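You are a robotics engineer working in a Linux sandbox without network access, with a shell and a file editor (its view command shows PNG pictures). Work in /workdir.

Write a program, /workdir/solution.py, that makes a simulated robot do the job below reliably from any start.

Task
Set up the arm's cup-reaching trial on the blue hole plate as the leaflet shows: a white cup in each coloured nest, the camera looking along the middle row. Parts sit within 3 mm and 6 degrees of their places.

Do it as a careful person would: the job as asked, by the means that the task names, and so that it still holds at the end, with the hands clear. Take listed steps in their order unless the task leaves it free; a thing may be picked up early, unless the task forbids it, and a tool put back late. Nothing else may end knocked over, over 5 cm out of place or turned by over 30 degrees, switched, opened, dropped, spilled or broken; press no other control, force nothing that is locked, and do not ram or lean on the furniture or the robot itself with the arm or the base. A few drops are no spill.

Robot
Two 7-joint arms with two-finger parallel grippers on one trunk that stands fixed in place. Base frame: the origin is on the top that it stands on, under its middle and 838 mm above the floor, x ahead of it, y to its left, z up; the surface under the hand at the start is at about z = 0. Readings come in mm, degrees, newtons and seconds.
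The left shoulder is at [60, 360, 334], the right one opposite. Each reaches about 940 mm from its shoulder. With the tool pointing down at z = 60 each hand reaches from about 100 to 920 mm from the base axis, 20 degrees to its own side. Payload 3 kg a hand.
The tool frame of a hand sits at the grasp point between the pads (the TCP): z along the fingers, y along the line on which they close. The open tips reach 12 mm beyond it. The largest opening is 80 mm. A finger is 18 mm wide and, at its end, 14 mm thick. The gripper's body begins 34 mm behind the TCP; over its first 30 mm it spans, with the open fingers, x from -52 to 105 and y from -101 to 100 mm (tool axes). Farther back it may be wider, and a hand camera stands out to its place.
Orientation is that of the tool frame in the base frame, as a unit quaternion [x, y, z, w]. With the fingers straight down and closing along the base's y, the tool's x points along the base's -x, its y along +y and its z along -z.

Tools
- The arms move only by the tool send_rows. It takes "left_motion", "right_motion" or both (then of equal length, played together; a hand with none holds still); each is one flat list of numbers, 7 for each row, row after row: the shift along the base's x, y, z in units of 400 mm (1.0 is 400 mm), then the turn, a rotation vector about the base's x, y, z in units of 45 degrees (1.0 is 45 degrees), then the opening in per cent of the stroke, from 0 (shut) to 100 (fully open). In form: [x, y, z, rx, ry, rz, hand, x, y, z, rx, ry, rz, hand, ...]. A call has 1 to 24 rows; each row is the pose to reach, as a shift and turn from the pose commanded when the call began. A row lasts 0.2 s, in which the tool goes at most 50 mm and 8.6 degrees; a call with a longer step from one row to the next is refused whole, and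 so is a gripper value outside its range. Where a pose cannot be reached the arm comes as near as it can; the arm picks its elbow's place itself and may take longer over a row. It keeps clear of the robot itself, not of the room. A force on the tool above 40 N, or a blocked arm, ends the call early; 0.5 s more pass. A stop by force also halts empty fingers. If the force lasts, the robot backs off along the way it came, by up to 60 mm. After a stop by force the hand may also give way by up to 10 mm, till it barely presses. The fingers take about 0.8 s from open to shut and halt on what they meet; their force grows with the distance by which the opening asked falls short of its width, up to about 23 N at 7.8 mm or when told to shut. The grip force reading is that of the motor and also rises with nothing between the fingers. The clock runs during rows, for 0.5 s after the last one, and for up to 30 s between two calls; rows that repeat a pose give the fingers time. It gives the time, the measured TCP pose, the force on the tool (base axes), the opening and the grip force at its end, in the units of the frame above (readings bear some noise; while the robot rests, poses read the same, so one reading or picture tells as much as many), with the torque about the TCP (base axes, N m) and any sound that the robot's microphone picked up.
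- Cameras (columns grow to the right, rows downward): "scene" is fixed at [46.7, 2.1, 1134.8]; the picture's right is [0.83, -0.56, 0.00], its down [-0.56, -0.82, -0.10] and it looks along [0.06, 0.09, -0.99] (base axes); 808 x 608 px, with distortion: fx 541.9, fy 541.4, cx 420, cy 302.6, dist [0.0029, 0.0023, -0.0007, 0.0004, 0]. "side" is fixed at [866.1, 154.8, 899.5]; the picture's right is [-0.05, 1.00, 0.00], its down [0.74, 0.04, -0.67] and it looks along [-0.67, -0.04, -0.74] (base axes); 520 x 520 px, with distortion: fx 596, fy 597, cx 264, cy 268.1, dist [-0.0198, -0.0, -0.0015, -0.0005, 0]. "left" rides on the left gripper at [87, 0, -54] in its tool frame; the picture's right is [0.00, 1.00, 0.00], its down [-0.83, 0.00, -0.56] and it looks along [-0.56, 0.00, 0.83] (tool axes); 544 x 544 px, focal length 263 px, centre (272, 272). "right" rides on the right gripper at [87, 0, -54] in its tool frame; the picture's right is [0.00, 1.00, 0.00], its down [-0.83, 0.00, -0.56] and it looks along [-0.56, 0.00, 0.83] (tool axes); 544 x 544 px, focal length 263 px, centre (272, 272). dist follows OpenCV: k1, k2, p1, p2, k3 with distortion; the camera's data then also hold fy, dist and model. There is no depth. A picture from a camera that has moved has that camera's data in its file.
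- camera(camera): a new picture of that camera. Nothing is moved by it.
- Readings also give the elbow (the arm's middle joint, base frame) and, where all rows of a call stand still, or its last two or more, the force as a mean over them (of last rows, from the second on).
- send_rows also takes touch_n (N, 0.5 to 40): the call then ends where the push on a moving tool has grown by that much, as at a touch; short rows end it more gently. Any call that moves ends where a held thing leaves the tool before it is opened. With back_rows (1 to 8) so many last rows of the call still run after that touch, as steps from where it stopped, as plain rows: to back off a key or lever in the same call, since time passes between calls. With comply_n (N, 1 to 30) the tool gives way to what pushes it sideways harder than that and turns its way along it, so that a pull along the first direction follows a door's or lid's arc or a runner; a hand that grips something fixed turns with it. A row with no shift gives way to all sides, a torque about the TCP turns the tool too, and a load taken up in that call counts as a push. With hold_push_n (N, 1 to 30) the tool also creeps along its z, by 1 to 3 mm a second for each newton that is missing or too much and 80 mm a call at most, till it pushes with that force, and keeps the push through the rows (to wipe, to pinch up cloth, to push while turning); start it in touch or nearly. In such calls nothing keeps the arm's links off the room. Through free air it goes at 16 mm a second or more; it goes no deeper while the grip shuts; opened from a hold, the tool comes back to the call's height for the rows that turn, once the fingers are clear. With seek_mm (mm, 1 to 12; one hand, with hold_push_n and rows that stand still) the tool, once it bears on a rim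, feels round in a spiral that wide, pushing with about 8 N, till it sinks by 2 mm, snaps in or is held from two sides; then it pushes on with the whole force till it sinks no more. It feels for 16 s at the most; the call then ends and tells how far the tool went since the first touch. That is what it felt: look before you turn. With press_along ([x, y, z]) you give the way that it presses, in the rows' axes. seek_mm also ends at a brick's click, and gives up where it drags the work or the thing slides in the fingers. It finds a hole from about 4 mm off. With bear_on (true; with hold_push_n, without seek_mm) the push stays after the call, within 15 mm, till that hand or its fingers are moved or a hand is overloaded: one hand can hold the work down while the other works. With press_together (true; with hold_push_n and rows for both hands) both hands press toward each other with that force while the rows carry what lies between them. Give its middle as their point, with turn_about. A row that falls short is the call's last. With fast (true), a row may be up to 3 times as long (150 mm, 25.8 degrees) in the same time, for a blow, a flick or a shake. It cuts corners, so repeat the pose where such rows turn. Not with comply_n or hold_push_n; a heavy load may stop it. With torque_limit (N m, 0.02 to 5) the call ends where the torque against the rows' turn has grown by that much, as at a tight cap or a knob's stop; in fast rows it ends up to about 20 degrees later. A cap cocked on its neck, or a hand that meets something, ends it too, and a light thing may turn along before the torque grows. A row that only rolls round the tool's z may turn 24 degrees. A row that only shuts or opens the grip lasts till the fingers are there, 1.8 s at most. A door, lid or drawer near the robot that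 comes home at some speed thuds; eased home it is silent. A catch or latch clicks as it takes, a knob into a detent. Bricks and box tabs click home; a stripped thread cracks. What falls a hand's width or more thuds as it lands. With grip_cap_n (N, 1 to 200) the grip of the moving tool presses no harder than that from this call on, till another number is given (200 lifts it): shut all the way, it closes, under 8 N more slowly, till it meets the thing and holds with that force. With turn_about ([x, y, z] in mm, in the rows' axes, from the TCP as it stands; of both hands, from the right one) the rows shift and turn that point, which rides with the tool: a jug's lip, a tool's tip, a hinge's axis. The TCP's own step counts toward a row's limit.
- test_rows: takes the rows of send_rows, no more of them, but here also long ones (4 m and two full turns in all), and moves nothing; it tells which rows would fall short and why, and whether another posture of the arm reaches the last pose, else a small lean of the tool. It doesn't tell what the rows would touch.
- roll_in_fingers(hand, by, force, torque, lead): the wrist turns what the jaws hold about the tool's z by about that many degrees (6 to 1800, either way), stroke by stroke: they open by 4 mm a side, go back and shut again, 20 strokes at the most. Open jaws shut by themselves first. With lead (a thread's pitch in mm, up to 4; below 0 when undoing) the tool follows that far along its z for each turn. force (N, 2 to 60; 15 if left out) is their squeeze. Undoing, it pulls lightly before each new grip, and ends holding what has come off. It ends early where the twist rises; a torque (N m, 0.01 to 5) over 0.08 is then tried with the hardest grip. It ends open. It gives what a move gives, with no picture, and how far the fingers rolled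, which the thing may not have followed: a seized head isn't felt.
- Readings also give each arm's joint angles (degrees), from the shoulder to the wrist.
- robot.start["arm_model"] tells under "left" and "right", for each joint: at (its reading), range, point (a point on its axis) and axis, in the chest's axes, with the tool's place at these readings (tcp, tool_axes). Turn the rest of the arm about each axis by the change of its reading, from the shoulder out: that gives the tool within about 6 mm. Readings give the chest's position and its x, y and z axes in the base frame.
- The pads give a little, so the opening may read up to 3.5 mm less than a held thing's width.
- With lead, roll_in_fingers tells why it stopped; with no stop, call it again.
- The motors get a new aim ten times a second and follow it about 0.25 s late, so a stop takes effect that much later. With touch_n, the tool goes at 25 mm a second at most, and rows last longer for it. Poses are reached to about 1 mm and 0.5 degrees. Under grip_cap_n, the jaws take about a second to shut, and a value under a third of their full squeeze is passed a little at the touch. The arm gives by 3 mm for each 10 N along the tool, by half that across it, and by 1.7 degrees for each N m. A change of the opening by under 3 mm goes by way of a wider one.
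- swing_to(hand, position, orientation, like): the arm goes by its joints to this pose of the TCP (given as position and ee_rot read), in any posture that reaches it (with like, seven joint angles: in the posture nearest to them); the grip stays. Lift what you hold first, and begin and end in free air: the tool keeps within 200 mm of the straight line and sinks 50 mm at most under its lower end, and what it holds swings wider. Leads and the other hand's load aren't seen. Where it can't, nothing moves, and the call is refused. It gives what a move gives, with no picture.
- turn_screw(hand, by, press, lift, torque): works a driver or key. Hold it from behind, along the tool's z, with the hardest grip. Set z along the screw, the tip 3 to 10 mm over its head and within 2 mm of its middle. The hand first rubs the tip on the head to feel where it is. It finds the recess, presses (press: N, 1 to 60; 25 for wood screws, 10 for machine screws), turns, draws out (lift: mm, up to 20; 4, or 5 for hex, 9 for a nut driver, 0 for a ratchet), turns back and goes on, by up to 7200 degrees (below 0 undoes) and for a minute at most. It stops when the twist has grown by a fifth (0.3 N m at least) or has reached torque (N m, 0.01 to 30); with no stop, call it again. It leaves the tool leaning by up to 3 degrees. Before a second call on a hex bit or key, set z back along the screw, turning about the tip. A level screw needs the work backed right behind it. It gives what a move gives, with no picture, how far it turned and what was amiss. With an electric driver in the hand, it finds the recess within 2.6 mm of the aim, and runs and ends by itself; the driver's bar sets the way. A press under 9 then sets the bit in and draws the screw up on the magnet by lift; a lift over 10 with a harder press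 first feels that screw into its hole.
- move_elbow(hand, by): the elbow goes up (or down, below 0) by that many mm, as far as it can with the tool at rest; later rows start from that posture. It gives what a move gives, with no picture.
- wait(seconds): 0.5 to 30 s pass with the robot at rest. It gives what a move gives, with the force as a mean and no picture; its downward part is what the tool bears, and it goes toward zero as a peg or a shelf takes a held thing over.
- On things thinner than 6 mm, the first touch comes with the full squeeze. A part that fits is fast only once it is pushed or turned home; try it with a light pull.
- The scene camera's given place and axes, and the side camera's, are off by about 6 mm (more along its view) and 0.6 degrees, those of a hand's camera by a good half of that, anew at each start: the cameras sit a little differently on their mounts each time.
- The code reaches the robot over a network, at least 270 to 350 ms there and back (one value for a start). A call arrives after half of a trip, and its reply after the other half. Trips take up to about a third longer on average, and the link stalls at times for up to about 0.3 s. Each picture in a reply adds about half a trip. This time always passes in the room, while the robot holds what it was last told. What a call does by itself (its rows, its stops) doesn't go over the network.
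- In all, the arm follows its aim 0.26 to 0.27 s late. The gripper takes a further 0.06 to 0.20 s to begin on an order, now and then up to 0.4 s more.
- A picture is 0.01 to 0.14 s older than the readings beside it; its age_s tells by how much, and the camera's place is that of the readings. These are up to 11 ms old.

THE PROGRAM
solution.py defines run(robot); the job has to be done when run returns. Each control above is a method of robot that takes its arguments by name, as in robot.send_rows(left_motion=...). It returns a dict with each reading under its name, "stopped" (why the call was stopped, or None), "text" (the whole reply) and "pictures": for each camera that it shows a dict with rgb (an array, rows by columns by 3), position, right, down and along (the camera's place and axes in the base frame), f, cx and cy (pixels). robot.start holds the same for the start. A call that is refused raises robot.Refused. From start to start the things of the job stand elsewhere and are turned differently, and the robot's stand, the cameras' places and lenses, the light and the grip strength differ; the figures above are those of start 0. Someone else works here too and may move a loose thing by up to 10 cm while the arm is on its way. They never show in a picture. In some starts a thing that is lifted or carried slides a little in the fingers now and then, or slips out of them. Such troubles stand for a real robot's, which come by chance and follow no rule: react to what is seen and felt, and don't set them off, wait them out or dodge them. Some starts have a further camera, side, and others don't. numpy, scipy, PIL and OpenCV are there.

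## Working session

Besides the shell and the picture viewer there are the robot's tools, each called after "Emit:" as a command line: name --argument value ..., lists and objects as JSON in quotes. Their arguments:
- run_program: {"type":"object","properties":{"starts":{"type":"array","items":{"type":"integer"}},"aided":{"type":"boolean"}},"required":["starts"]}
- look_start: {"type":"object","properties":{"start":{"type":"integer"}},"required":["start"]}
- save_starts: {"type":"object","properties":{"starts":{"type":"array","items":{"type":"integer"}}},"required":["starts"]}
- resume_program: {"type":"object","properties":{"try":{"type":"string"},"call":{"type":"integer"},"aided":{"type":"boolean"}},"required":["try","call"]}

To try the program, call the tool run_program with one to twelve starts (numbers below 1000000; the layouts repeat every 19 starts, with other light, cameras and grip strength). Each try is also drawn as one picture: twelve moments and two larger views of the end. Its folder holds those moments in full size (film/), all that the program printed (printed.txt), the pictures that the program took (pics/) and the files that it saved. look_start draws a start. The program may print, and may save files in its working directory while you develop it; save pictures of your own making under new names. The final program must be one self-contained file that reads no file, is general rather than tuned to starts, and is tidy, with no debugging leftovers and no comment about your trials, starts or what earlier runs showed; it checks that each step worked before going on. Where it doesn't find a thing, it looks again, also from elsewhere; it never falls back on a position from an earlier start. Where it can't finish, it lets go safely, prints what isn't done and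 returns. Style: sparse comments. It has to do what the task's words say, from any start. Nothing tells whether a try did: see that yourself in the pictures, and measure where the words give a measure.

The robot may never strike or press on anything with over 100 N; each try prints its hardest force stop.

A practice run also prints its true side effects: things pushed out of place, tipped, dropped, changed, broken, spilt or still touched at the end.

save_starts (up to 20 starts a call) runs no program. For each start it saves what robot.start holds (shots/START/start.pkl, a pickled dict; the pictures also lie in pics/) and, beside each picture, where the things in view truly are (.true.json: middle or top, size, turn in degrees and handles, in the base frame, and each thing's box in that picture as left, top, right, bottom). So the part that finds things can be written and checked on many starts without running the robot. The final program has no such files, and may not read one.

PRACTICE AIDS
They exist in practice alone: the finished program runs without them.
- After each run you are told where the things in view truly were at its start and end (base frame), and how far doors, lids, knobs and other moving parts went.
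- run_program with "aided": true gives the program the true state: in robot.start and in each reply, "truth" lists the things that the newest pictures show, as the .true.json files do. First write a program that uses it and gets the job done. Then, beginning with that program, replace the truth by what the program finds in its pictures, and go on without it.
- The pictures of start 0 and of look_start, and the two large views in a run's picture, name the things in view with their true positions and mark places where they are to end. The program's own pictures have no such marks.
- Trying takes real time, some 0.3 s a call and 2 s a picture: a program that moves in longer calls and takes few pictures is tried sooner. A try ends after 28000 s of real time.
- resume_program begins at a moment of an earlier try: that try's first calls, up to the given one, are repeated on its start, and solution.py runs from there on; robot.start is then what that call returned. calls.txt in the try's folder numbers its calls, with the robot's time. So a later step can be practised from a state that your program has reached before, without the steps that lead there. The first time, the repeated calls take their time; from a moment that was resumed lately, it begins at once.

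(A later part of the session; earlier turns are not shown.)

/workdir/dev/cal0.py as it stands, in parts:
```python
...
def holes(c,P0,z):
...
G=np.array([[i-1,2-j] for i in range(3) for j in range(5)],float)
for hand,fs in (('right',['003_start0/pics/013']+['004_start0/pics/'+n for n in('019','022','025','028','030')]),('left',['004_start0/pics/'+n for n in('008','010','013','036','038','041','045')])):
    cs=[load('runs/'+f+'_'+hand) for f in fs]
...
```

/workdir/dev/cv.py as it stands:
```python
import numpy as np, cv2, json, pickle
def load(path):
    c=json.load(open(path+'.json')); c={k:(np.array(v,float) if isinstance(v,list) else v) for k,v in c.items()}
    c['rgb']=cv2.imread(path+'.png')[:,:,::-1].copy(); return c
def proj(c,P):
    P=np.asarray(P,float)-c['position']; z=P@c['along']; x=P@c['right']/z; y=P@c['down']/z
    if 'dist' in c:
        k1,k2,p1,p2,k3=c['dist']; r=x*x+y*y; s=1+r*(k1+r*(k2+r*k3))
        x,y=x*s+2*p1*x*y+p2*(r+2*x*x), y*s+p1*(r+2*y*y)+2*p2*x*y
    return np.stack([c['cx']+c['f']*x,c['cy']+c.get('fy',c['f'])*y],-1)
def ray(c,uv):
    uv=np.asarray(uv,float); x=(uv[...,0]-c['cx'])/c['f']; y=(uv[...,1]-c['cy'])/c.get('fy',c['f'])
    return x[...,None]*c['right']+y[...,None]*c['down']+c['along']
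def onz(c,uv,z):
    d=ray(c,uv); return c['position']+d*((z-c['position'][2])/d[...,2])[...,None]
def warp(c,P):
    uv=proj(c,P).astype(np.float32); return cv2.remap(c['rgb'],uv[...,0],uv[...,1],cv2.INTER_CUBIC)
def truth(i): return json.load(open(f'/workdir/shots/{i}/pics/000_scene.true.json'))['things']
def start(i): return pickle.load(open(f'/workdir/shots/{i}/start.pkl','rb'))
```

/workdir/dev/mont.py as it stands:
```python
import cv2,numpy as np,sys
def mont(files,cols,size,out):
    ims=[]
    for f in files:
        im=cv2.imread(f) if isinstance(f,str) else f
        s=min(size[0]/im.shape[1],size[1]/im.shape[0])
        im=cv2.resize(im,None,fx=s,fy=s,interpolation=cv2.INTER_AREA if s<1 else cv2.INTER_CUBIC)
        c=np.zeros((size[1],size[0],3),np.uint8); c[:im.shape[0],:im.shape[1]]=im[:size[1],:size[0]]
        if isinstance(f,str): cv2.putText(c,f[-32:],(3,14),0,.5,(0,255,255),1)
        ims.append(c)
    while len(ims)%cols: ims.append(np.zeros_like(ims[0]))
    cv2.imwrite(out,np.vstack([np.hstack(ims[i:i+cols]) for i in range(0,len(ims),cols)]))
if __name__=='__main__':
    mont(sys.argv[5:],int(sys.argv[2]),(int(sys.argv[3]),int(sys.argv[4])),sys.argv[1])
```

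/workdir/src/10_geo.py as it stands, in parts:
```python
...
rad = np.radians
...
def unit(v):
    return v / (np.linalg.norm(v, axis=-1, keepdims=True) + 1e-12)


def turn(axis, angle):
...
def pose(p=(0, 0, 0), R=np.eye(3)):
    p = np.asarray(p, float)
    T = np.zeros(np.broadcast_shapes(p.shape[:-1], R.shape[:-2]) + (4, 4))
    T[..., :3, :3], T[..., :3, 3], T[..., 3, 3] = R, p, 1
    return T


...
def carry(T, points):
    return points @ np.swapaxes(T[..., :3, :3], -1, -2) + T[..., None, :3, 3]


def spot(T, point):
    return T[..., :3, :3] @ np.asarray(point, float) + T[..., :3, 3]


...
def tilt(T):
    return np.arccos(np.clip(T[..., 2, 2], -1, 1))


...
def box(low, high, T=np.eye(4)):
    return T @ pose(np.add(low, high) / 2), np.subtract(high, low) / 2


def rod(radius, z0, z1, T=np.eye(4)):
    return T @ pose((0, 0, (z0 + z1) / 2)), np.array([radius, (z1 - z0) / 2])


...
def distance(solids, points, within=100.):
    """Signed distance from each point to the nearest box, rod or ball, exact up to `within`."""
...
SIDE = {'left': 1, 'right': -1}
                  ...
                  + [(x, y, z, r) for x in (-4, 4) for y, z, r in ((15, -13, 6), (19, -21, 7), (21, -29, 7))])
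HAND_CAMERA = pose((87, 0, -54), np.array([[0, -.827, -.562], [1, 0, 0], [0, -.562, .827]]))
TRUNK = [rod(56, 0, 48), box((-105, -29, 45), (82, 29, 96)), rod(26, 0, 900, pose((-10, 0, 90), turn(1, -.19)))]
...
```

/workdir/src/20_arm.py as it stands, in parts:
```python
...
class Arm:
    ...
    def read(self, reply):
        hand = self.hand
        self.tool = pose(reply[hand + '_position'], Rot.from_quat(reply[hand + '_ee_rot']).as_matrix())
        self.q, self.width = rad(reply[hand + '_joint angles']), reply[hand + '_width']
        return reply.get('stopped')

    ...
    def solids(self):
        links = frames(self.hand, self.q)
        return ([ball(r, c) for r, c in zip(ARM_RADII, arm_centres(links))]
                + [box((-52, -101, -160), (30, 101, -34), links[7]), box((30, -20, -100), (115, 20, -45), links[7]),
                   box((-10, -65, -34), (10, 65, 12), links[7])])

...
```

View /workdir/runs/010_start18/film.png

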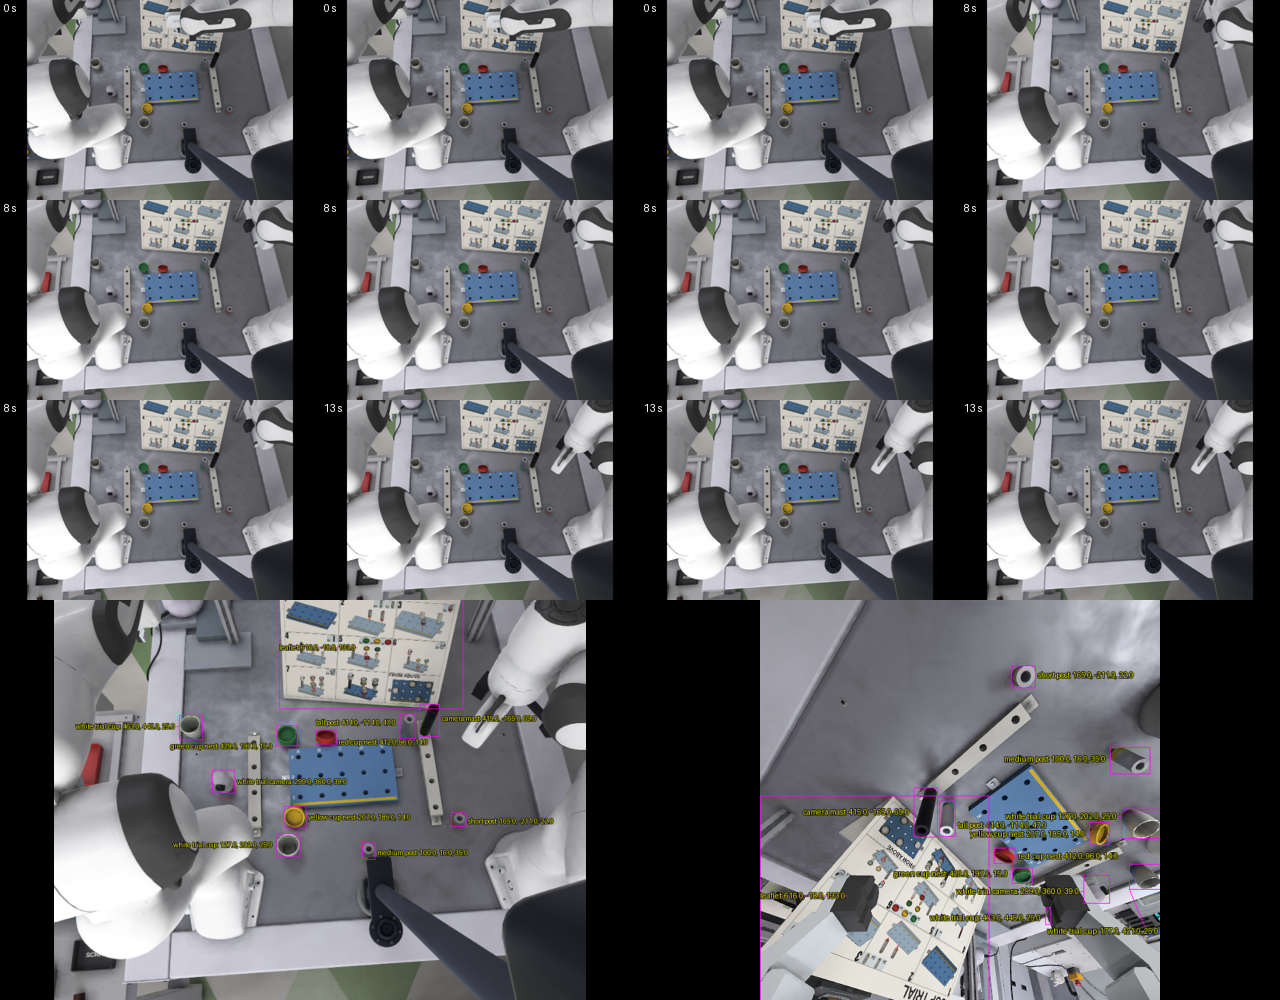

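```bash
cd /workdir; cat > src/40_vision.py <<'E'


# ---------------------------------------------------------------- pictures

def ramp(value, low, high):
    return np.clip((value - low) / (high - low), 0, 1).astype(np.float32)


def blur(image, sigma):
    return cv2.GaussianBlur(image, (0, 0), sigma)


def paint_maps(rgb):
    """How much each pixel looks like each paint, after balancing the picture on its grey areas."""
    rgb = blur(rgb.astype(np.float32), .7) + 6
    upper = rgb[:340:4, ::4].reshape(-1, 3)
    grey = np.median(upper[upper.max(1) < 1.4 * upper.min(1)], 0)
    r, g, b = np.log(rgb / grey).transpose(2, 0, 1)
    light, tint = np.maximum(np.maximum(r, g), b), np.maximum(np.maximum(r, g), b) - np.minimum(np.minimum(r, g), b)
    plain = ramp(tint, .4, .22)
    return {'red': ramp(r - g, .3, .55) * ramp(g - b, .45, .25),
            'yellow': ramp(g - b, .25, .55) * ramp(r - g, -.05, .05),
            'green': ramp(g - r, .12, .35) * ramp(g - b, -.05, .08),
            'blue': ramp(b - r, .25, .45) * ramp(b - g, .03, .12),
            'black': ramp(light, -.45, -.8) * ramp(tint, .6, .4),
            'metal': plain * ramp(light, -1.2, -.8),
            'white': plain * ramp(light, -.7, -.3)}


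def edge_fields(rgb):
    """Edge strength and doubled direction, evened out so that faint edges count too; sharp and blurred."""
    image = np.sqrt(blur(rgb.astype(np.float32), .7) + 4)
    gx, gy = (cv2.Scharr(image, cv2.CV_32F, *order) / 32 for order in ((1, 0), (0, 1)))
    field = np.dstack([(gx * gx - gy * gy).mean(2), 2 * (gx * gy).mean(2)])
    strength = np.linalg.norm(field, axis=2) ** .5
    floor = .04 + 1.5 * np.median(strength[:340])
    level = blur(cv2.dilate(strength, np.ones((3, 3))), 1.)
    sharp = field / ((strength + 1e-6) * np.hypot(level, floor))[..., None]
    return [sharp, 1.6 * blur(sharp, 1.5), 2.6 * blur(sharp, 3.)]


class View:
    def __init__(self, picture, hand, width, robot_solids):
        self.hand, self.robot_solids = hand, robot_solids
        self.given = self.place = pose(picture['position'], np.array([picture[k] for k in ('right', 'down', 'along')]).T)
        self.focal, self.centre = picture['f'], np.array([picture['cx'], picture['cy']]) - .5
        rgb = np.asarray(picture['rgb'], np.uint8)
        self.blueness = rgb[..., 2].astype(np.float32)
        self.paints = paint_maps(rgb)
        self.open = self.beside_fingers(width, rgb.shape[:2])
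        self.edges = [np.dstack([field, np.ones_like(self.open)]) * self.open[..., None] for field in edge_fields(rgb)]
        self.holes = {}

    def beside_fingers(self, width, shape):
        mask = np.ones(shape, np.float32)
        for side in (1, -1):
            for piece in FINGER_OUTLINES:
                corners = (piece + (0, width / 2, 0)) * (1, side, 1)
                cv2.fillConvexPoly(mask, cv2.convexHull(self.project(corners, HAND_CAMERA).round().astype(np.int32)), 0)
        mask[int(.93 * shape[0]):] = 0
        mask[[0, 1]] = mask[:, [0, 1, -2, -1]] = 0
        return mask

    def project(self, points, place=None):
        place = self.place if place is None else place
        local = (points - place[:3, 3]) @ place[:3, :3]
        return self.centre + self.focal * local[..., :2] / np.maximum(local[..., 2:], 1)

    def sample(self, image, points):
        return self.pixels(image, self.project(points))

    @staticmethod
    def pixels(image, uv):
        flat = np.clip(uv, -9, 9999).astype(np.float32).reshape(-1, uv.shape[-2], 2)
        return cv2.remap(image, flat, None, cv2.INTER_LINEAR).reshape(uv.shape[:-1] + image.shape[2:])


def seen_share(views, paint, points):
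    """The share of the views that show this paint at each point."""
    weights = [view.sample(view.open, points) for view in views]
    return sum(w * view.sample(view.paints[paint], points) for w, view in zip(weights, views)) / (sum(weights) + .3)


def level_grid(xs, ys, z):
    return np.stack(np.meshgrid(xs, ys, [z], indexing='ij'), -1)[:, :, 0].astype(float)


# ---------------------------------------------------------------- the plate, and the cameras' mounts

def rough_plate(views):
    grid = level_grid(np.arange(0, 700, 3), np.arange(-500, 500, 3), DECK)
    count, labels, stats, _ = cv2.connectedComponentsWithStats(np.uint8(seen_share(views, 'blue', grid) > .5))
    if count < 2 or stats[1:, 4].max() * 9 < 20000:
        return None
    centre, size, angle = cv2.minAreaRect(np.float32(grid[labels == 1 + stats[1:, 4].argmax()][:, :2]))
    options = [pose((*centre, 0), turn(2, rad(angle + 90 * (size[0] > size[1]) + half))) for half in (0, 180)]
    stripe = level_grid(np.arange(-90, -60, 2), np.arange(-130, 130, 10), DECK)
    return max(options, key=lambda T: seen_share(views, 'yellow', carry(T, stripe)).sum()) @ pose((-4, 0, 0))


def spot_holes(view, plate):
    """Pixel places of the plate's open holes."""
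    found, steps = {}, np.arange(-18, 18.1, .5)
    patch = level_grid(steps, steps, 0)
    for name, hole in HOLES.items():
        points = carry(plate, patch + hole)
        sight = view.place[:3, 3] - spot(plate, hole)
        if view.sample(view.open, points).min() < 1 or sight[2] < .55 * np.linalg.norm(sight):
            continue
        blueness, blue = view.sample(view.blueness, points), view.sample(view.paints['blue'], points) > .5
        if blue.mean() < .6:
            continue
        count, labels = cv2.connectedComponents(np.uint8(blueness < .62 * np.median(blueness[blue])))
        for label in range(1, count):
            blob = patch[labels == label]
            centre = blob.mean(0)
            reach = np.linalg.norm(patch - centre, axis=2)
            if (95 < len(blob) / 4 < 165 and reach[labels == label].max() < 7.8
                    and blue[(reach > 9) & (reach < 11)].mean() > .8):
                found[name] = view.project(spot(plate, hole + centre))
    return found


def calibrate(views, plate):
    """Fits the plate's pose and both cameras' mounts to all the holes seen so far."""
    useful = [view for view in views if len(view.holes) > 2]

    def unpack(x):
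        mounts = {hand: pose(m[:3], Rot.from_rotvec(m[3:] / 600).as_matrix()) for hand, m in zip(SIDE, x[4:].reshape(2, 6))}
        return pose((*(plate[:2, 3] + x[:2]), x[2]), turn(2, x[3] / 200) @ plate[:3, :3]), mounts

    def misses(x):
        T, mounts = unpack(x)
        out = [(view.project(carry(T, np.array([HOLES[name] for name in view.holes])), view.given @ mounts[view.hand])
                - list(view.holes.values())).ravel() for view in useful]
        return np.concatenate(out + [.3 * x[2:3], .01 * x[:4], .08 * x[4:]])

    plate, mounts = unpack(least_squares(misses, np.zeros(16), loss='soft_l1', f_scale=.3).x)
    for view in views:
        view.place = view.given @ mounts[view.hand]
    return plate, mounts
E
cat > src/30_parts.py <<'E'


# ---------------------------------------------------------------- the things

DECK = 18.
HOLES = {f'{column}{row}': np.array([55. * (row - 2), 55. * (2 - k), DECK]) for k, column in enumerate('ABCDE') for row in (1, 2, 3)}
E
python - <<'E'
s=open('/workdir/src/10_geo.py').read()
s=s.replace("HAND_CAMERA = ","""FINGER_OUTLINES = [np.array([(x, y, z) for x in (-10, 10) for y, z in corners], float) for corners in (
    [(-1, 13), (15, 13), (19, -9), (-1, -9)], [(3, -8), (19, -8), (30, -28), (30, -40), (6, -40)])]
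HAND_CAMERA = """)
open('/workdir/src/10_geo.py','w').write(s)
E
cat > dev/data.py <<'E'
import sys,glob,pickle,json,time,os; sys.path.insert(0,'/workdir/dev')
import numpy as np, cv2
from cv import load, truth
from mont import mont
np.set_printoptions(suppress=True,precision=2,linewidth=190)
for f in sorted(glob.glob('/workdir/src/*.py')): exec(compile(open(f).read(),f,'exec'))
def survey_dir(i): return [d for d in sorted(glob.glob(f'/workdir/runs/0*_start{i}')) if os.path.basename(d)[:3] in ('008','009','010','011') and os.path.exists(d+'/log.pkl')][-1]
def fake_arm(h,q):
    a=Arm.__new__(Arm); a.hand=h; a.q=q; return a
def survey(i):
    d=survey_dir(i); L=pickle.load(open(d+'/log.pkl','rb'))
    fs=sorted(f[:-4] for f in glob.glob(d+'/pics/*.png') if ('left' in f or 'right' in f) and '/000_' not in f)
    V=[]
    for f,l in zip(fs,L):
        p=load(f); o='left' if l[0]=='right' else 'right'
        v=View(p,l[0],l[3],fake_arm(l[0],l[1]).solids()[:12]+fake_arm(o,l[4]).solids()); v.rgb=p['rgb']; V.append(v)
    return V
def calibrated(i):
    V=survey(i); P=rough_plate(V)
    for _ in range(2):
        for v in V: v.holes=spot_holes(v,P)
        P,M=calibrate(V,P)
    return V,P,M
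E
cat > dev/t2.py <<'E'
from data import *
for i in range(18):
    t=time.time(); V=survey(i); P0=rough_plate(V); P=P0
    for _ in range(2):
        for v in V: v.holes=spot_holes(v,P)
        P,M=calibrate(V,P)
    r=np.concatenate([np.linalg.norm(v.project(carry(P,np.array([HOLES[n] for n in v.holes])))-list(v.holes.values()),axis=1) for v in V if v.holes])
    print(i,P0[:2,3].round(),P[:3,3],np.degrees(np.arctan2(P[1,0],P[0,0])).round(2),[len(v.holes) for v in V],r.mean().round(2),r.max().round(1),M['left'][:3,3],M['right'][:3,3],round(time.time()-t,1))
v=V[2]; im=v.rgb[:,:,::-1].copy(); im[v.open==0,1]//=2
e=v.edges[0]; ee=np.uint8(np.clip(np.hypot(e[...,0],e[...,1])*255,0,255))
pa=np.uint8(255*np.dstack([v.paints['blue']+v.paints['black']*.4,v.paints['green']+v.paints['yellow']+v.paints['black']*.4,v.paints['red']+v.paints['yellow']+v.paints['black']*.4]).clip(0,1))
mont([im,cv2.cvtColor(ee,8),pa],3,(640,640),'/workdir/dev/m1.png')
E
python dev/t2.py
```

```text
0 [312.  60.] [309.65  59.75   0.24] 0.02 [2, 10, 11, 15, 11, 15, 11, 15] 0.16 0.4 [0.76 1.32 4.27] [ 2.78 -2.55  4.52] 1.7
1 [311.  10.] [309.53  10.27  -0.02] 0.04 [3, 7, 13, 14, 3, 14, 10, 15] 0.12 0.4 [-1.27  0.25  2.13] [-0.82 -2.18 -2.6 ] 1.8
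2 [310.  10.] [309.55   9.87   0.11] 0.01 [1, 3, 12, 13, 1, 7, 12, 12] 0.22 0.6 [-0.89 -0.78 -4.21] [ 0.18 -2.09  2.84] 1.4
3 [208.   9.] [209.81  10.11   0.32] 0.08 [0, 10, 14, 1, 0, 9, 15, 2] 0.1 0.3 [-1.96 -0.9   0.91] [-3.43 -2.38  3.79] 1.4
4 [311.  10.] [309.96  10.27   0.  ] 0.04 [0, 1, 12, 1, 0, 9, 10, 14] 0.11 0.9 [1.46 1.55 8.73] [-1.03  0.65 -2.34] 1.4
5 [308.   8.] [310.45  10.24   0.2 ] 0.07 [14, 14, 12, 14, 0, 1, 9, 2] 0.09 1.1 [ 2.06 -2.19  6.88] [-0.76 -1.49 -2.47] 1.4
6 [308.  10.] [310.22   9.85  -0.11] -0.05 [5, 13, 13, 15, 0, 13, 12, 14] 0.11 0.3 [ 0.24 -1.44 -2.22] [-0.51 -4.48 -3.77] 1.4
7 [311.  10.] [310.06   9.94  -0.15] -0.01 [7, 14, 12, 15, 2, 14, 11, 15] 0.1 0.3 [ 0.34  3.84 -0.1 ] [-0.03  1.04  0.56] 1.5
8 [312.  10.] [309.68  10.06  -0.43] 0.02 [15, 15, 12, 15, 0, 0, 3, 0] 0.07 0.2 [-3.19  0.07 -6.24] [-0.54  3.73 -2.3 ] 1.4
9 [311.  10.] [309.81  10.19  -0.09] -0.03 [3, 10, 12, 15, 10, 14, 13, 15] 0.1 0.3 [ 0.51  0.25 -4.32] [-0.77  1.62  5.29] 1.4
10 [311.  11.] [309.46  10.16  -0.23] 0.02 [15, 15, 12, 15, 10, 14, 11, 15] 0.13 0.4 [-1.03  3.97 -1.63] [ 2.94 -1.41 -0.18] 1.4
11 [310.   9.] [310.2   10.05   0.02] -0.01 [14, 15, 12, 15, 0, 9, 12, 13] 0.11 0.3 [ 2.07 -0.94 -0.81] [-0.54 -0.55  1.07] 1.5
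12 [312.  10.] [311.04  10.13  -0.12] 0.01 [5, 12, 12, 15, 0, 0, 10, 0] 0.09 0.2 [-0.23 -0.15 -0.04] [ 1.75 -1.37 -4.89] 1.4
13 [310.  10.] [310.07   9.78  -0.03] 0.07 [5, 9, 12, 15, 2, 13, 12, 15] 0.08 0.3 [ 2.26 -0.43 -0.69] [ 0.73 -2.16 -1.77] 1.5
14 [311.  13.] [310.49  10.23   0.04] -0.05 [15, 15, 12, 15, 4, 14, 13, 15] 0.11 0.3 [-1.64 -0.47 -6.78] [-3.13 -0.32  7.2 ] 1.5
15 [311.  10.] [310.6   10.06  -0.09] 0.03 [0, 1, 12, 5, 0, 12, 12, 15] 0.1 1.3 [ 0.38  2.   -4.52] [-2.32 -1.09  1.48] 1.4
16 [312.  12.] [309.79   9.98  -0.46] -0.05 [15, 15, 12, 15, 0, 7, 13, 11] 0.12 0.2 [ 3.11 -0.53 -7.69] [-3.19  2.04 -2.57] 1.5
17 [311.  12.] [309.84  10.31  -0.11] -0.01 [0, 0, 12, 3, 10, 14, 13, 15] 0.07 0.2 [ 3.75 -0.78 -5.11] [ 0.9  -1.67 -0.49] 1.5
```

View /workdir/dev/m1.png

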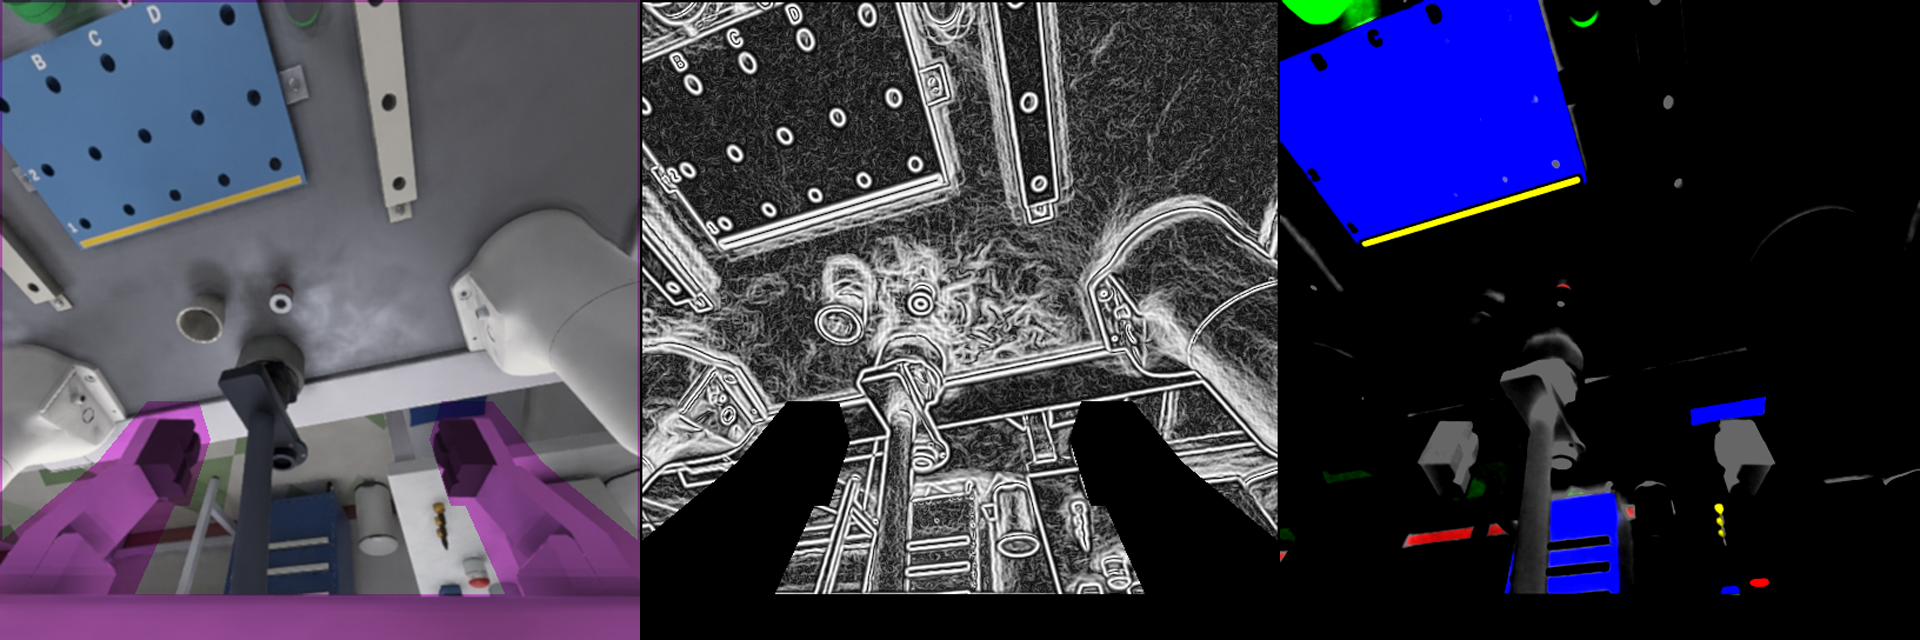

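```bash
cd /workdir; cat > dev/t3.py <<'E'
from data import *
ims=[]
for i,k in ((8,5),(8,7),(12,7),(15,1),(3,3),(4,3),(10,3)):
    V,P,M=calibrated(i); v=V[k]; steps=np.arange(-18,18.1,.25); patch=level_grid(steps,steps,0)
    for n in ('A1','B2','C3','C1','E2','D3','E1','A3'):
        im=v.sample(v.rgb,carry(P,patch+HOLES[n]))[:,:,::-1].copy(); cv2.circle(im,(72,72),25,(0,255,0),1) if n in('B2','D3') else 0; ims.append(im)
mont(ims,8,(145,145),'/workdir/dev/m1.png')
E
python dev/t3.py
```

```text
(no output)
```

View /workdir/dev/m1.png

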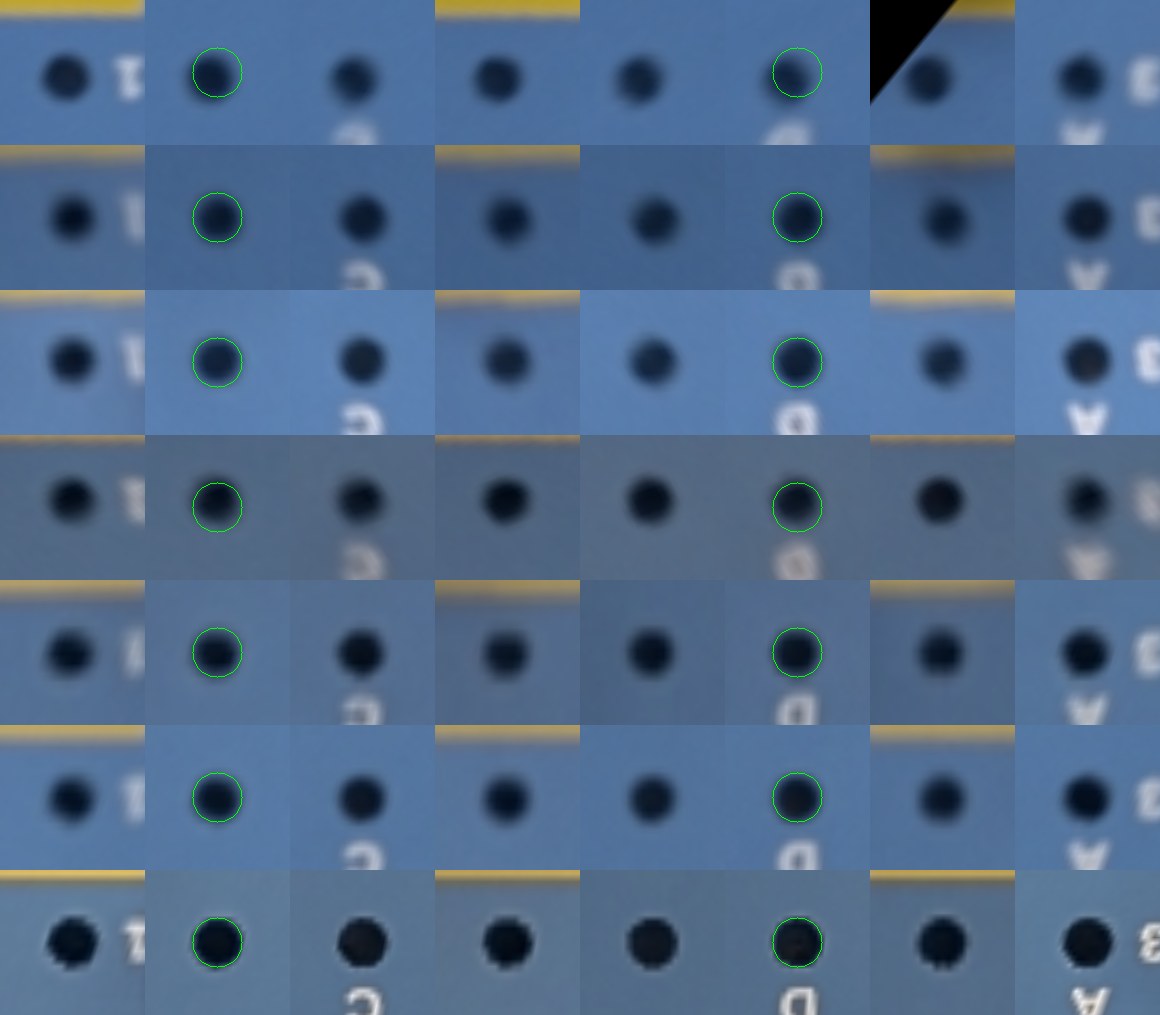

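```bash
cd /workdir; cat > src/30_parts.py <<'E'


# ---------------------------------------------------------------- the things

DECK, PEG = 18., 14.
HOLES = {f'{column}{row}': np.array([55. * (row - 2), 55. * (2 - k), DECK])
         for k, column in enumerate('ABCDE') for row in (1, 2, 3)}
RAIL_HOLES = [np.array([x, y, DECK]) for x in (-105, -35, 35, 105) for y in (-225, 225)]


def around(r, z, angle):
    return np.stack(np.broadcast_arrays(r * np.cos(angle), r * np.sin(angle), z), -1)


class Shape:
    """A turned body. Its profile lists (radius, height, paint of the next stretch), from the foot's middle round."""

    def __init__(self, profile, rods, rests=(), grips=()):
        self.rods, self.rests, self.grips = rods, rests, grips
        self.corners = corners = np.array([point[:2] for point in profile], float)
        paints = np.array([point[2] for point in profile[:-1]])
        self.length, self.radius = corners[:, 1].max(), corners[:, 0].max()
        self.middle = np.array([0, 0, self.length / 2])
        steps = np.diff(corners, axis=0)
        normals = unit(steps[:, ::-1] * (1, -1))
        inside = cv2.fillPoly(np.zeros((700, 160), np.uint8), [np.int32(corners * 5 + (0, 10))], 1)
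        self.inside = cv2.erode(inside, np.ones((5, 5), np.uint8)) > 0
        self.stretches = [(*(corners[k] + steps[k] * (j + .5) / n), *normals[k], k) for k in range(len(steps))
                          for n in [max(1, round(np.linalg.norm(steps[k]) / 3))] for j in range(n)]
        r, z, nr, nz, k = self.stretches = np.array(self.stretches).T
        angle = np.arange(5 * len(r)) * 2.4
        r, z, nr, nz, k = np.repeat(self.stretches, 5, 1)
        self.skin, self.skin_normals, self.skin_paints = around(r, z, angle), around(nr, nz, angle), paints[k.astype(int)]
        rings = [(*corners[k], 2 * np.pi * j / n, *normals[k - 1], *normals[k],
                  normals[k - 1] @ normals[k] < .6 or paints[k - 1] != paints[k])
                 for k in range(1, len(steps)) for n in [int(1.5 * corners[k, 0])] for j in range(n)]
        r, z, angle, nr0, nz0, nr1, nz1, crease = np.array(rings).T
        self.rings, self.ring_ways = around(r, z, angle), around(1, 0, angle + np.pi / 2)
        self.ring_faces, self.creases = np.stack([around(nr0, nz0, angle), around(nr1, nz1, angle)]), crease > 0
        self.balls = np.c_[np.vstack([self.rings[::4], self.skin[::4]]), np.zeros(len(self.rings[::4]) + len(self.skin[::4]))]
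        self.sketches = None

    def solids(self, T):
        return [rod(*size, T) for size in self.rods]

    def in_sight(self, points, eye):
        ray = points[:, None] + unit(eye - points)[:, None] * np.arange(1, 70, 1.2)[:, None]
        row, column = np.int32(ray[..., 2] * 5 + 10.5), np.int32(np.hypot(ray[..., 0], ray[..., 1]) * 5 + .5)
        return ~self.inside[row.clip(0, 699), column.clip(0, 159)].any(1)

    def outline(self, eye):
        """What an eye in the shape's frame sees: edge points, their directions, surface points and their paints."""
        facing = (self.ring_faces * (eye - self.rings)).sum(-1) > 0
        ring = self.creases | (facing[0] != facing[1])
        r, z, nr, nz, _ = self.stretches[:, self.stretches[2] > .05]
        cosine = (r - nz * (eye[2] - z) / nr) / (np.hypot(*eye[:2]) + 1e-6)
        r, z, nr, nz, cosine = np.array([r, z, nr, nz, cosine])[:, np.abs(cosine) < 1]
        angles = np.arctan2(eye[1], eye[0]) + np.outer((1, -1), np.arccos(cosine))
        points = np.vstack([self.rings[ring], *around(r, z, angles)])
        ways = np.vstack([self.ring_ways[ring], *around(-nz, nr, angles)])
        seen = self.in_sight(points, eye)
        face = ((self.skin_normals * unit(eye - self.skin)).sum(-1) > .25) & (self.skin_paints != '')
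        face[face] = self.in_sight(self.skin[face], eye)
        return points[seen], ways[seen], self.skin[face], self.skin_paints[face]


PEG_PROFILE = [(0, 0, ''), (4, 0, ''), (5.9, 2, ''), (5.9, PEG, '')]
LYING = (90, 13)


def post(length, paint):
    body = [(13, PEG, ''), (13, 16, paint), (13, 26, '')] if paint != 'black' else [(13, PEG, paint)]
    profile = PEG_PROFILE + body + [(13, length, body[-1][2]), (6.5, length, ''), (6.5, length - 16, ''), (0, length - 16, '')]
    return Shape(profile, [(6, 0, PEG), (13, PEG, length)], [(0, length / 2), LYING, (180, length / 2)])


def nest(paint):
    profile = PEG_PROFILE[:3] + [(5.9, PEG, paint), (26, PEG, paint), (26, 29, paint), (23, 29, paint), (21, 20, paint), (0, 20, '')]
    return Shape(profile, [(6, 0, PEG), (26, PEG, 29)], [(0, 14.5), (34, 14.5), (90, 26), (180, 14.5)])


CUP = Shape([(0, 0, 'white'), (19, 0, 'white'), (26.5, 50, 'white'), (24.2, 50, ''), (17, 3, ''), (0, 3, '')],
            [(22, 0, 18), (24.5, 18, 34), (26.5, 34, 50)], [(0, 25), (81, 22.5), (180, 25)])
CAMERA = Shape(PEG_PROFILE[:3] + [(r, z, 'white') for r, z in (
    (5.9, 14), (21, 14), (22.8, 15.5), (22.8, 29.5), (15, 32), (15, 36), (20.2, 44), (20.2, 63), (18.5, 67), (11, 74.5), (6, 76.5), (0, 77))],
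    [(6, 0, PEG), (22.8, PEG, 30), (20.2, 30, 70), (13, 70, 77)], [(0, 38.5), (59, 29), (78, 24), (93, 21)])
LENS = Shape([(0, 15, ''), (11.5, 15, 'black'), (11.5, 29.5, 'black'), (0, 29.5, '')], [(11.5, 15, 29.5)])
LENS_MOUNT = pose((0, 0, 55), turn(0, np.pi / 2))
SHAPES = {'tall post': post(94, 'green'), 'medium post': post(69, 'yellow'), 'short post': post(44, 'red'),
          'mast': post(129, 'black'), 'green nest': nest('green'), 'yellow nest': nest('yellow'), 'red nest': nest('red'),
          'camera': CAMERA, 'cup 1': CUP, 'cup 2': CUP, 'cup 3': CUP}
E
python - <<'E'
s=open('/workdir/src/40_vision.py').read()
s=s.replace("blueness < .62 * np","blueness < .7 * np").replace("95 < len(blob) / 4 < 165 and reach[labels == label].max() < 7.8","60 < len(blob) / 4 < 165 and reach[labels == label].max() < 1.22 * np.sqrt(len(blob) / 4 / np.pi)")
a=s.index("    image = np.sqrt(blur"); b=s.index("    strength = ")
s=s[:a]+'''    light = blur((rgb.astype(np.float32) / 255) ** 2.2, .7)
    scale = 32 * (blur(light, 3.) + .004) ** .7
    gx, gy = (cv2.Scharr(light, cv2.CV_32F, *order) / scale for order in ((1, 0), (0, 1)))
    field = np.dstack([(gx * gx - gy * gy).mean(2), 2 * (gx * gy).mean(2)])
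'''+s[b:]
s=s.replace("floor = .04 + 1.5 * np.median","floor = .025 + 2 * np.median")
open('/workdir/src/40_vision.py','w').write(s)
E
python dev/t2.py
cat > dev/t4.py <<'E'
from data import *
NAMES={'tall post':'tall post','medium post':'medium post','short post':'short post','camera mast':'mast','green cup nest':'green nest','yellow cup nest':'yellow nest','red cup nest':'red nest','white trial camera':'camera','white trial cup':'cup 1'}
def draw(v,shape,T,size=260,gamma=.8):
    uv=v.project(spot(T,shape.middle)[None])[0]; d=np.linalg.norm(v.place[:3,3]-spot(T,shape.middle)); r=max(shape.length/2+12,42)*263/d*1.25; s=size/2/r
    A=np.array([[s,0,size/2-s*uv[0]],[0,s,size/2-s*uv[1]]]); im=cv2.warpAffine(v.rgb[:,:,::-1].copy(),A,(size,size),flags=cv2.INTER_CUBIC); im=np.uint8(255*(im/255.)**gamma)
    p,w,q,_=shape.outline(spot(np.linalg.inv(T),v.place[:3,3]))
    for x in v.project(carry(T,p))@A[:,:2].T+A[:,2]: cv2.circle(im,tuple(np.int32(x*8)),8,(255,0,255),-1,cv2.LINE_AA,3)
    return im
E
ls runs/00[3456]*/pics/*.png | grep -v 000_ | tr '\n' ' ' | sed 's#runs/##g; s#_start0/pics##g'
```

```text
0 [312.  60.] [309.71  59.77   0.2 ] 0.04 [12, 14, 11, 15, 14, 15, 11, 15] 0.15 0.4 [0.72 1.27 4.31] [ 2.81 -1.58  4.67] 1.8
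1 [311.  10.] [309.54  10.35  -0.04] 0.05 [15, 15, 13, 15, 12, 14, 10, 15] 0.12 0.3 [-1.42  0.12  2.2 ] [-1.07 -2.15 -2.66] 1.9
2 [310.  10.] [309.64  10.     0.11] 0.03 [15, 15, 12, 15, 12, 14, 12, 15] 0.19 0.5 [-1.03 -0.9  -4.08] [-0.47 -1.79  2.76] 1.6
3 [208.   9.] [209.78   9.91   0.27] 0.06 [11, 14, 15, 13, 9, 9, 15, 14] 0.12 0.3 [-1.87 -0.15  0.96] [-3.04 -3.13  3.91] 1.6
4 [311.  10.] [309.78  10.67   0.2 ] 0.02 [15, 15, 12, 15, 12, 14, 10, 15] 0.16 0.5 [ 1.07 -0.11  8.66] [-0.49  0.67 -2.02] 1.5
5 [308.   8.] [310.09  10.01   0.22] 0.1 [14, 14, 12, 14, 10, 13, 9, 14] 0.13 0.3 [ 1.74 -1.24  7.49] [-0.18 -1.89 -2.09] 1.8
6 [308.  10.] [310.21   9.83  -0.1 ] -0.05 [15, 15, 13, 15, 12, 14, 12, 15] 0.11 0.3 [ 0.3  -1.56 -2.26] [-0.46 -4.89 -3.85] 1.6
7 [311.  10.] [310.06   9.94  -0.14] -0.01 [15, 15, 12, 15, 13, 14, 11, 15] 0.1 0.3 [ 0.35  3.59 -0.19] [0.03 1.03 0.55] 1.6
8 [312.  10.] [309.88   9.91  -0.34] -0.04 [15, 15, 12, 15, 9, 14, 13, 15] 0.12 0.3 [-4.65 -1.52 -5.95] [-0.36  3.94 -2.31] 1.5
9 [311.  10.] [309.83  10.2   -0.09] -0.04 [15, 15, 12, 15, 12, 14, 13, 15] 0.1 0.3 [ 0.56  0.26 -4.29] [-0.86  1.63  5.32] 1.5
10 [311.  11.] [309.49  10.15  -0.23] 0.02 [15, 15, 12, 15, 13, 14, 11, 15] 0.12 0.3 [-0.91  3.84 -1.62] [ 2.88 -1.42 -0.18] 1.5
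11 [310.   9.] [310.22  10.09   0.01] -0.0 [15, 15, 12, 15, 12, 14, 12, 15] 0.11 0.4 [ 1.83 -0.83 -0.73] [-0.71 -0.57  1.04] 1.5
12 [312.  10.] [310.89  10.22  -0.1 ] 0.05 [15, 15, 12, 15, 12, 14, 12, 15] 0.12 0.3 [-0.65 -0.16  0.13] [ 1.69 -1.51 -4.91] 1.5
13 [310.  10.] [310.11   9.77  -0.04] 0.07 [15, 15, 12, 15, 12, 14, 12, 15] 0.08 0.3 [ 2.21 -0.19 -0.61] [ 0.69 -2.27 -1.77] 1.5
14 [311.  13.] [310.52  10.22   0.05] -0.05 [15, 15, 12, 15, 11, 14, 13, 15] 0.11 0.3 [-1.57 -0.42 -6.77] [-3.19 -0.3   7.21] 1.6
15 [311.  10.] [310.12  10.05   0.04] -0.09 [15, 15, 12, 15, 12, 14, 12, 15] 0.13 0.3 [ 0.57  1.36 -4.61] [-2.06 -0.51  1.7 ] 1.7
16 [312.  12.] [309.86  10.03  -0.47] -0.05 [14, 15, 12, 15, 13, 14, 13, 15] 0.12 0.3 [ 3.05 -0.19 -7.48] [-3.39  2.06 -2.66] 1.6
17 [311.  12.] [310.2    9.96  -0.07] 0.05 [14, 15, 12, 15, 12, 14, 13, 15] 0.1 0.3 [ 4.29 -0.41 -5.58] [ 1.23 -2.28 -1.  ] 1.7
003/005_right.png 003/007_right.png 003/009_right.png 003/013_right.png 004/008_left.png 004/010_left.png 004/013_left.png 004/019_right.png 004/022_right.png 004/025_right.png 004/028_right.png 004/030_right.png 004/036_left.png 004/038_left.png 004/041_left.png 004/045_left.png 004/048_left.png 004/052_left.png 005/010_right.png 005/019_right.png 005/021_left.png 005/029_right.png 005/037_right.png 005/044_right.png 005/054_right.png 005/057_left.png 005/064_right.png 005/073_right.png 005/077_right.png 005/085_right.png 005/088_left.png 005/097_right.png 005/111_right.png 005/113_left.png 005/120_right.png 005/129_right.png 006/038_left.png 006/040_left.png 006/044_left.png 006/048_left.png 006/050_right.png 006/053_right.png 006/055_right.png 006/058_right.png 
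```

View /workdir/dev/m1.png

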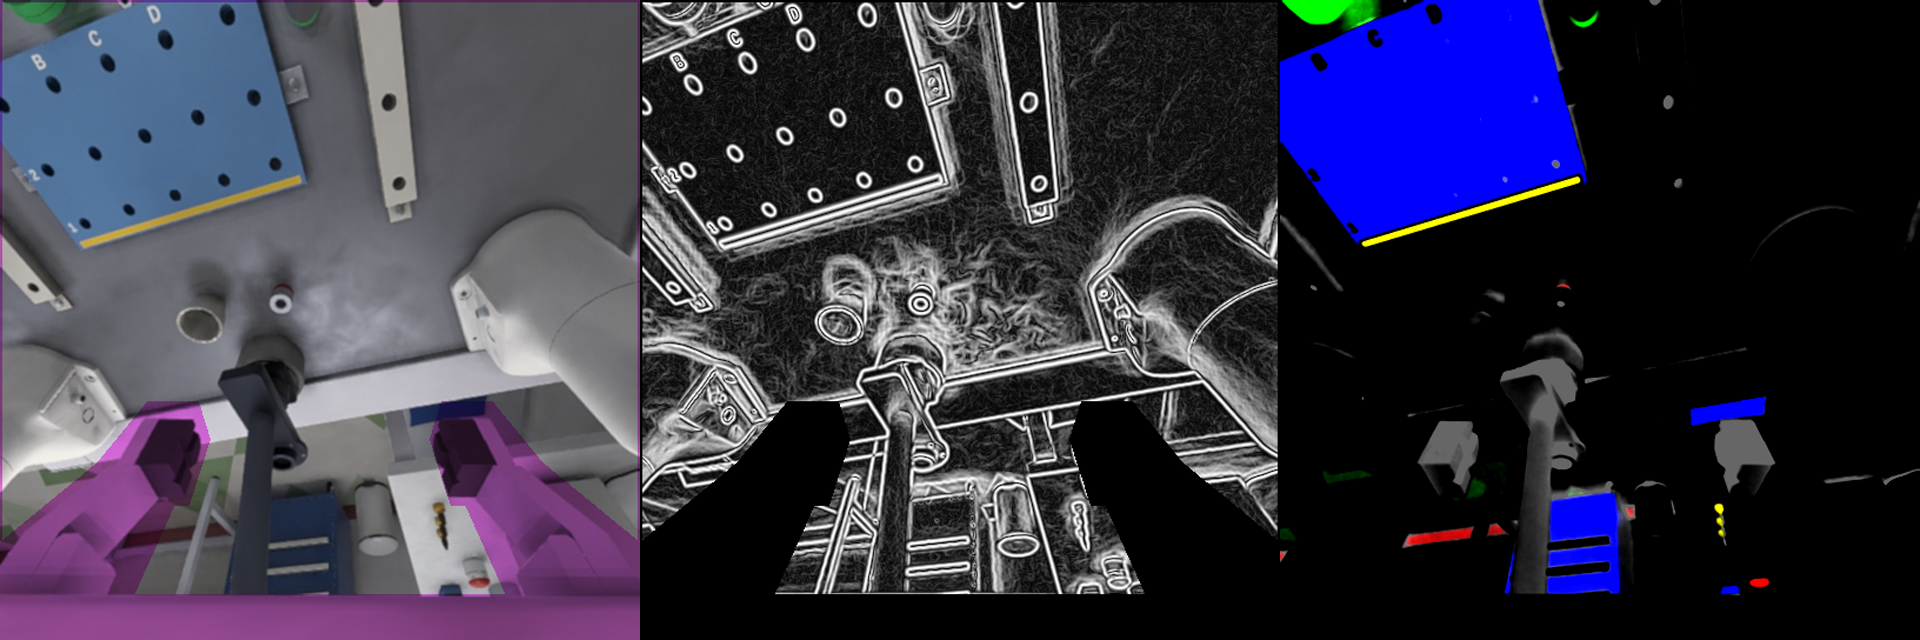

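```bash
cd /workdir; cat > src/45_fit.py <<'E'


# ---------------------------------------------------------------- fitting shapes to pictures

FREE, FLAT = np.eye(6), np.eye(6)[[0, 1, 5]]


def in_plain_view(view, points, solids):
    eye, centre = view.place[:3, 3], points.mean(0)
    reach, spread = np.linalg.norm(eye - centre), np.linalg.norm(points - centre, axis=1).max()
    steps = np.r_[3:40:4, 40:reach - 40:10]
    line = centre + np.outer(steps, unit(eye - centre))
    near = [solid for solid in solids + view.robot_solids if distance([solid], line, spread + 9).min() < spread + 8]
    return distance(near, points[:, None] + unit(eye - points)[:, None] * steps[:, None], 1.).min(1) > -.5


def glimpses(shape, T, views, solids):
    """For each view, the shape's edge and surface points that nothing hides."""
    out = []
    for view in views:
        eye = view.place[:3, 3]
        reach = np.linalg.norm(eye - spot(T, shape.middle))
        if reach > 600 + shape.radius or view.sample(view.open, carry(T, shape.balls[:, :3])).mean() < .15:
            continue
        points, ways, skin, paints = shape.outline(spot(np.linalg.inv(T), eye))
        if len(points) < 6:
            continue
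        seen = np.split(in_plain_view(view, carry(T, np.vstack([points, skin])), solids), [len(points)])
        if seen[0].sum() > 5:
            out.append((view, min(1, (330 / reach) ** 2), points[seen[0]], ways[seen[0]], skin[seen[1]], paints[seen[1]]))
    return out


def edge_support(view, level, points, ways):
    uv = view.project(points)
    du, dv = np.moveaxis(view.project(points + ways) - uv, -1, 0)
    field = view.pixels(view.edges[level], uv)
    support = (field[..., 0] * (dv * dv - du * du) - 2 * field[..., 1] * du * dv) / (du * du + dv * dv + 1e-9)
    return support.sum(-1), field[..., 2].sum(-1)


def paint_support(view, paint, points):
    uv = view.project(points)
    weight = view.pixels(view.open, uv)
    return (weight * view.pixels(view.paints[paint], uv)).sum(-1), weight.sum(-1)


def match(seen, poses, level=0):
    """How well each pose agrees with the pictures: about 0.6 and more where the thing is, about 0 elsewhere."""
    edges, colours = np.zeros((2, len(poses))), np.zeros((2, len(poses)))
    for view, weight, points, ways, skin, paints in seen:
        edges += weight * np.array(edge_support(view, level, carry(poses, points), ways @ np.swapaxes(poses[:, :3, :3], 1, 2)))
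        if len(skin):
            colours += weight * np.array(paint_support(view, paints[0], carry(poses, skin)))
    return edges[0] / (edges[1] + 8) * (.25 + .75 * (colours[0] + .7) / (colours[1] + 1))


def nudged(T, pivot, twists):
    """T shifted (mm) and turned about the pivot (degrees)."""
    return pose(pivot + twists[..., :3], Rot.from_rotvec(twists[..., 3:], degrees=True).as_matrix()) @ pose(-pivot) @ T


def refine(shape, T, views, solids, freedoms, levels=(2, 1, 0)):
    """Climbs to the best match near T. Each row of `freedoms` is a twist the size of the doubt along it."""
    rng, spread, score = np.random.default_rng(0), np.eye(len(freedoms)), 0.
    for level in levels:
        seen = glimpses(shape, T, views, solids)
        pivot, mean = spot(T, shape.middle), np.zeros(len(freedoms))
        for _ in range(3 if level else 5):
            tries = rng.multivariate_normal(mean, spread, 25 * len(freedoms))
            tries[0] = mean
            scores = match(seen, nudged(T, pivot, tries @ freedoms), level)
            best = tries[np.argsort(-scores)[:4 * len(freedoms)]]
            spread = .8 * (best - mean).T @ (best - mean) / len(best) + .1 * spread
            mean, score = best.mean(0), scores.max()
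        T = nudged(T, pivot, mean @ freedoms)
        spread += .02 * np.eye(len(freedoms))
    return T, score


def loose(T, shift, lean):
    return np.vstack([shift * FREE[:3], lean * np.c_[np.zeros((2, 3)), T[:3, :2].T]])
E
cat >> dev/t4.py <<'E'
def tpose(t):
    sh=SHAPES[NAMES[t['name']]]; return sh,pose(t['centre'],turn(2,rad(t['yaw'])))@pose(-sh.middle)
if __name__=='__main__':
    V,P,M=calibrated(0); C=[]
    for f in sorted(glob.glob('/workdir/runs/00[34]_start0/pics/*.png')+glob.glob('/workdir/runs/006_start0/pics/038_left.png')):
        if '/000_' in f: continue
        p=load(f[:-4]); h='left' if 'left' in f else 'right'; v=View(p,h,80,[]); v.rgb=p['rgb']; v.place=v.given@M[h]; C.append(v)
    ims=[]
    for t in truth(0):
        if t['name'] not in NAMES: continue
        sh,T=tpose(t); solids=[box((-80,-135,0),(80,135,18),P),box((-125,-241,0),(125,-209,18),P)]
        if t['tilt']:
            T=max([refine(sh,pose(t['centre'],turn(2,a)@turn(1,rad(t['tilt'])))@pose(-sh.middle),V,solids,loose(pose(R=turn(2,a)@turn(1,rad(t['tilt']))),3,6)) for a in np.arange(0,6.2,.52)],key=lambda r:r[1])[0]
        t0=time.time(); T,s=refine(sh,T,V+C,solids,loose(T,3,4)); 
        print(t['name'],t['centre'],spot(T,sh.middle),np.degrees(tilt(T)).round(1),round(s,2),round(time.time()-t0,2))
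        g=sorted(glimpses(sh,T,C,solids),key=lambda g:np.linalg.norm(g[0].place[:3,3]-T[:3,3]))
        g=[x for x in g if x[0].sample(x[0].open,carry(T,x[2])).mean()>.9]
        if 'cup' in t['name'] and 'white' in t['name'] and t['centre'][0]>440: continue
        ims+=[draw(x[0],sh,T,380) for x in g[:2]]
    mont(ims,5,(380,380),'/workdir/dev/m1.png')
E
python dev/t4.py
```

```text
short post [416.0, 66.0, 22.0] [415.69  65.99  22.61] 0.3 0.53 0.8
red cup nest [298.0, 400.0, 15.0] [296.89 399.33  14.5 ] 1.7 0.68 0.53
white trial cup [138.0, 195.0, 25.0] [137.16 194.07  26.15] 2.2 0.41 0.41
medium post [176.0, -25.0, 13.0] [175.47 -24.57  13.53] 90.1 0.38 0.75
yellow cup nest [406.0, -42.0, 14.0] [406.04 -41.75  14.63] 33.9 0.58 1.04
white trial cup [452.0, 385.0, 25.0] [451.73 384.92  25.24] 0.1 0.49 0.5
tall post [21.0, -126.0, 47.0] [  21.4  -126.84   48.29] 0.9 0.45 0.29
green cup nest [100.0, 11.0, 15.0] [100.43  10.59  15.12] 0.5 0.59 0.55
white trial cup [437.0, 149.0, 25.0] [436.77 148.71  25.19] 0.4 0.5 1.22
camera mast [415.0, -165.0, 69.0] [ 415.25 -164.8    68.6 ] 0.5 0.7 1.03
white trial camera [337.0, 221.0, 39.0] [339.58 219.8   39.17] 0.8 0.49 0.91
```

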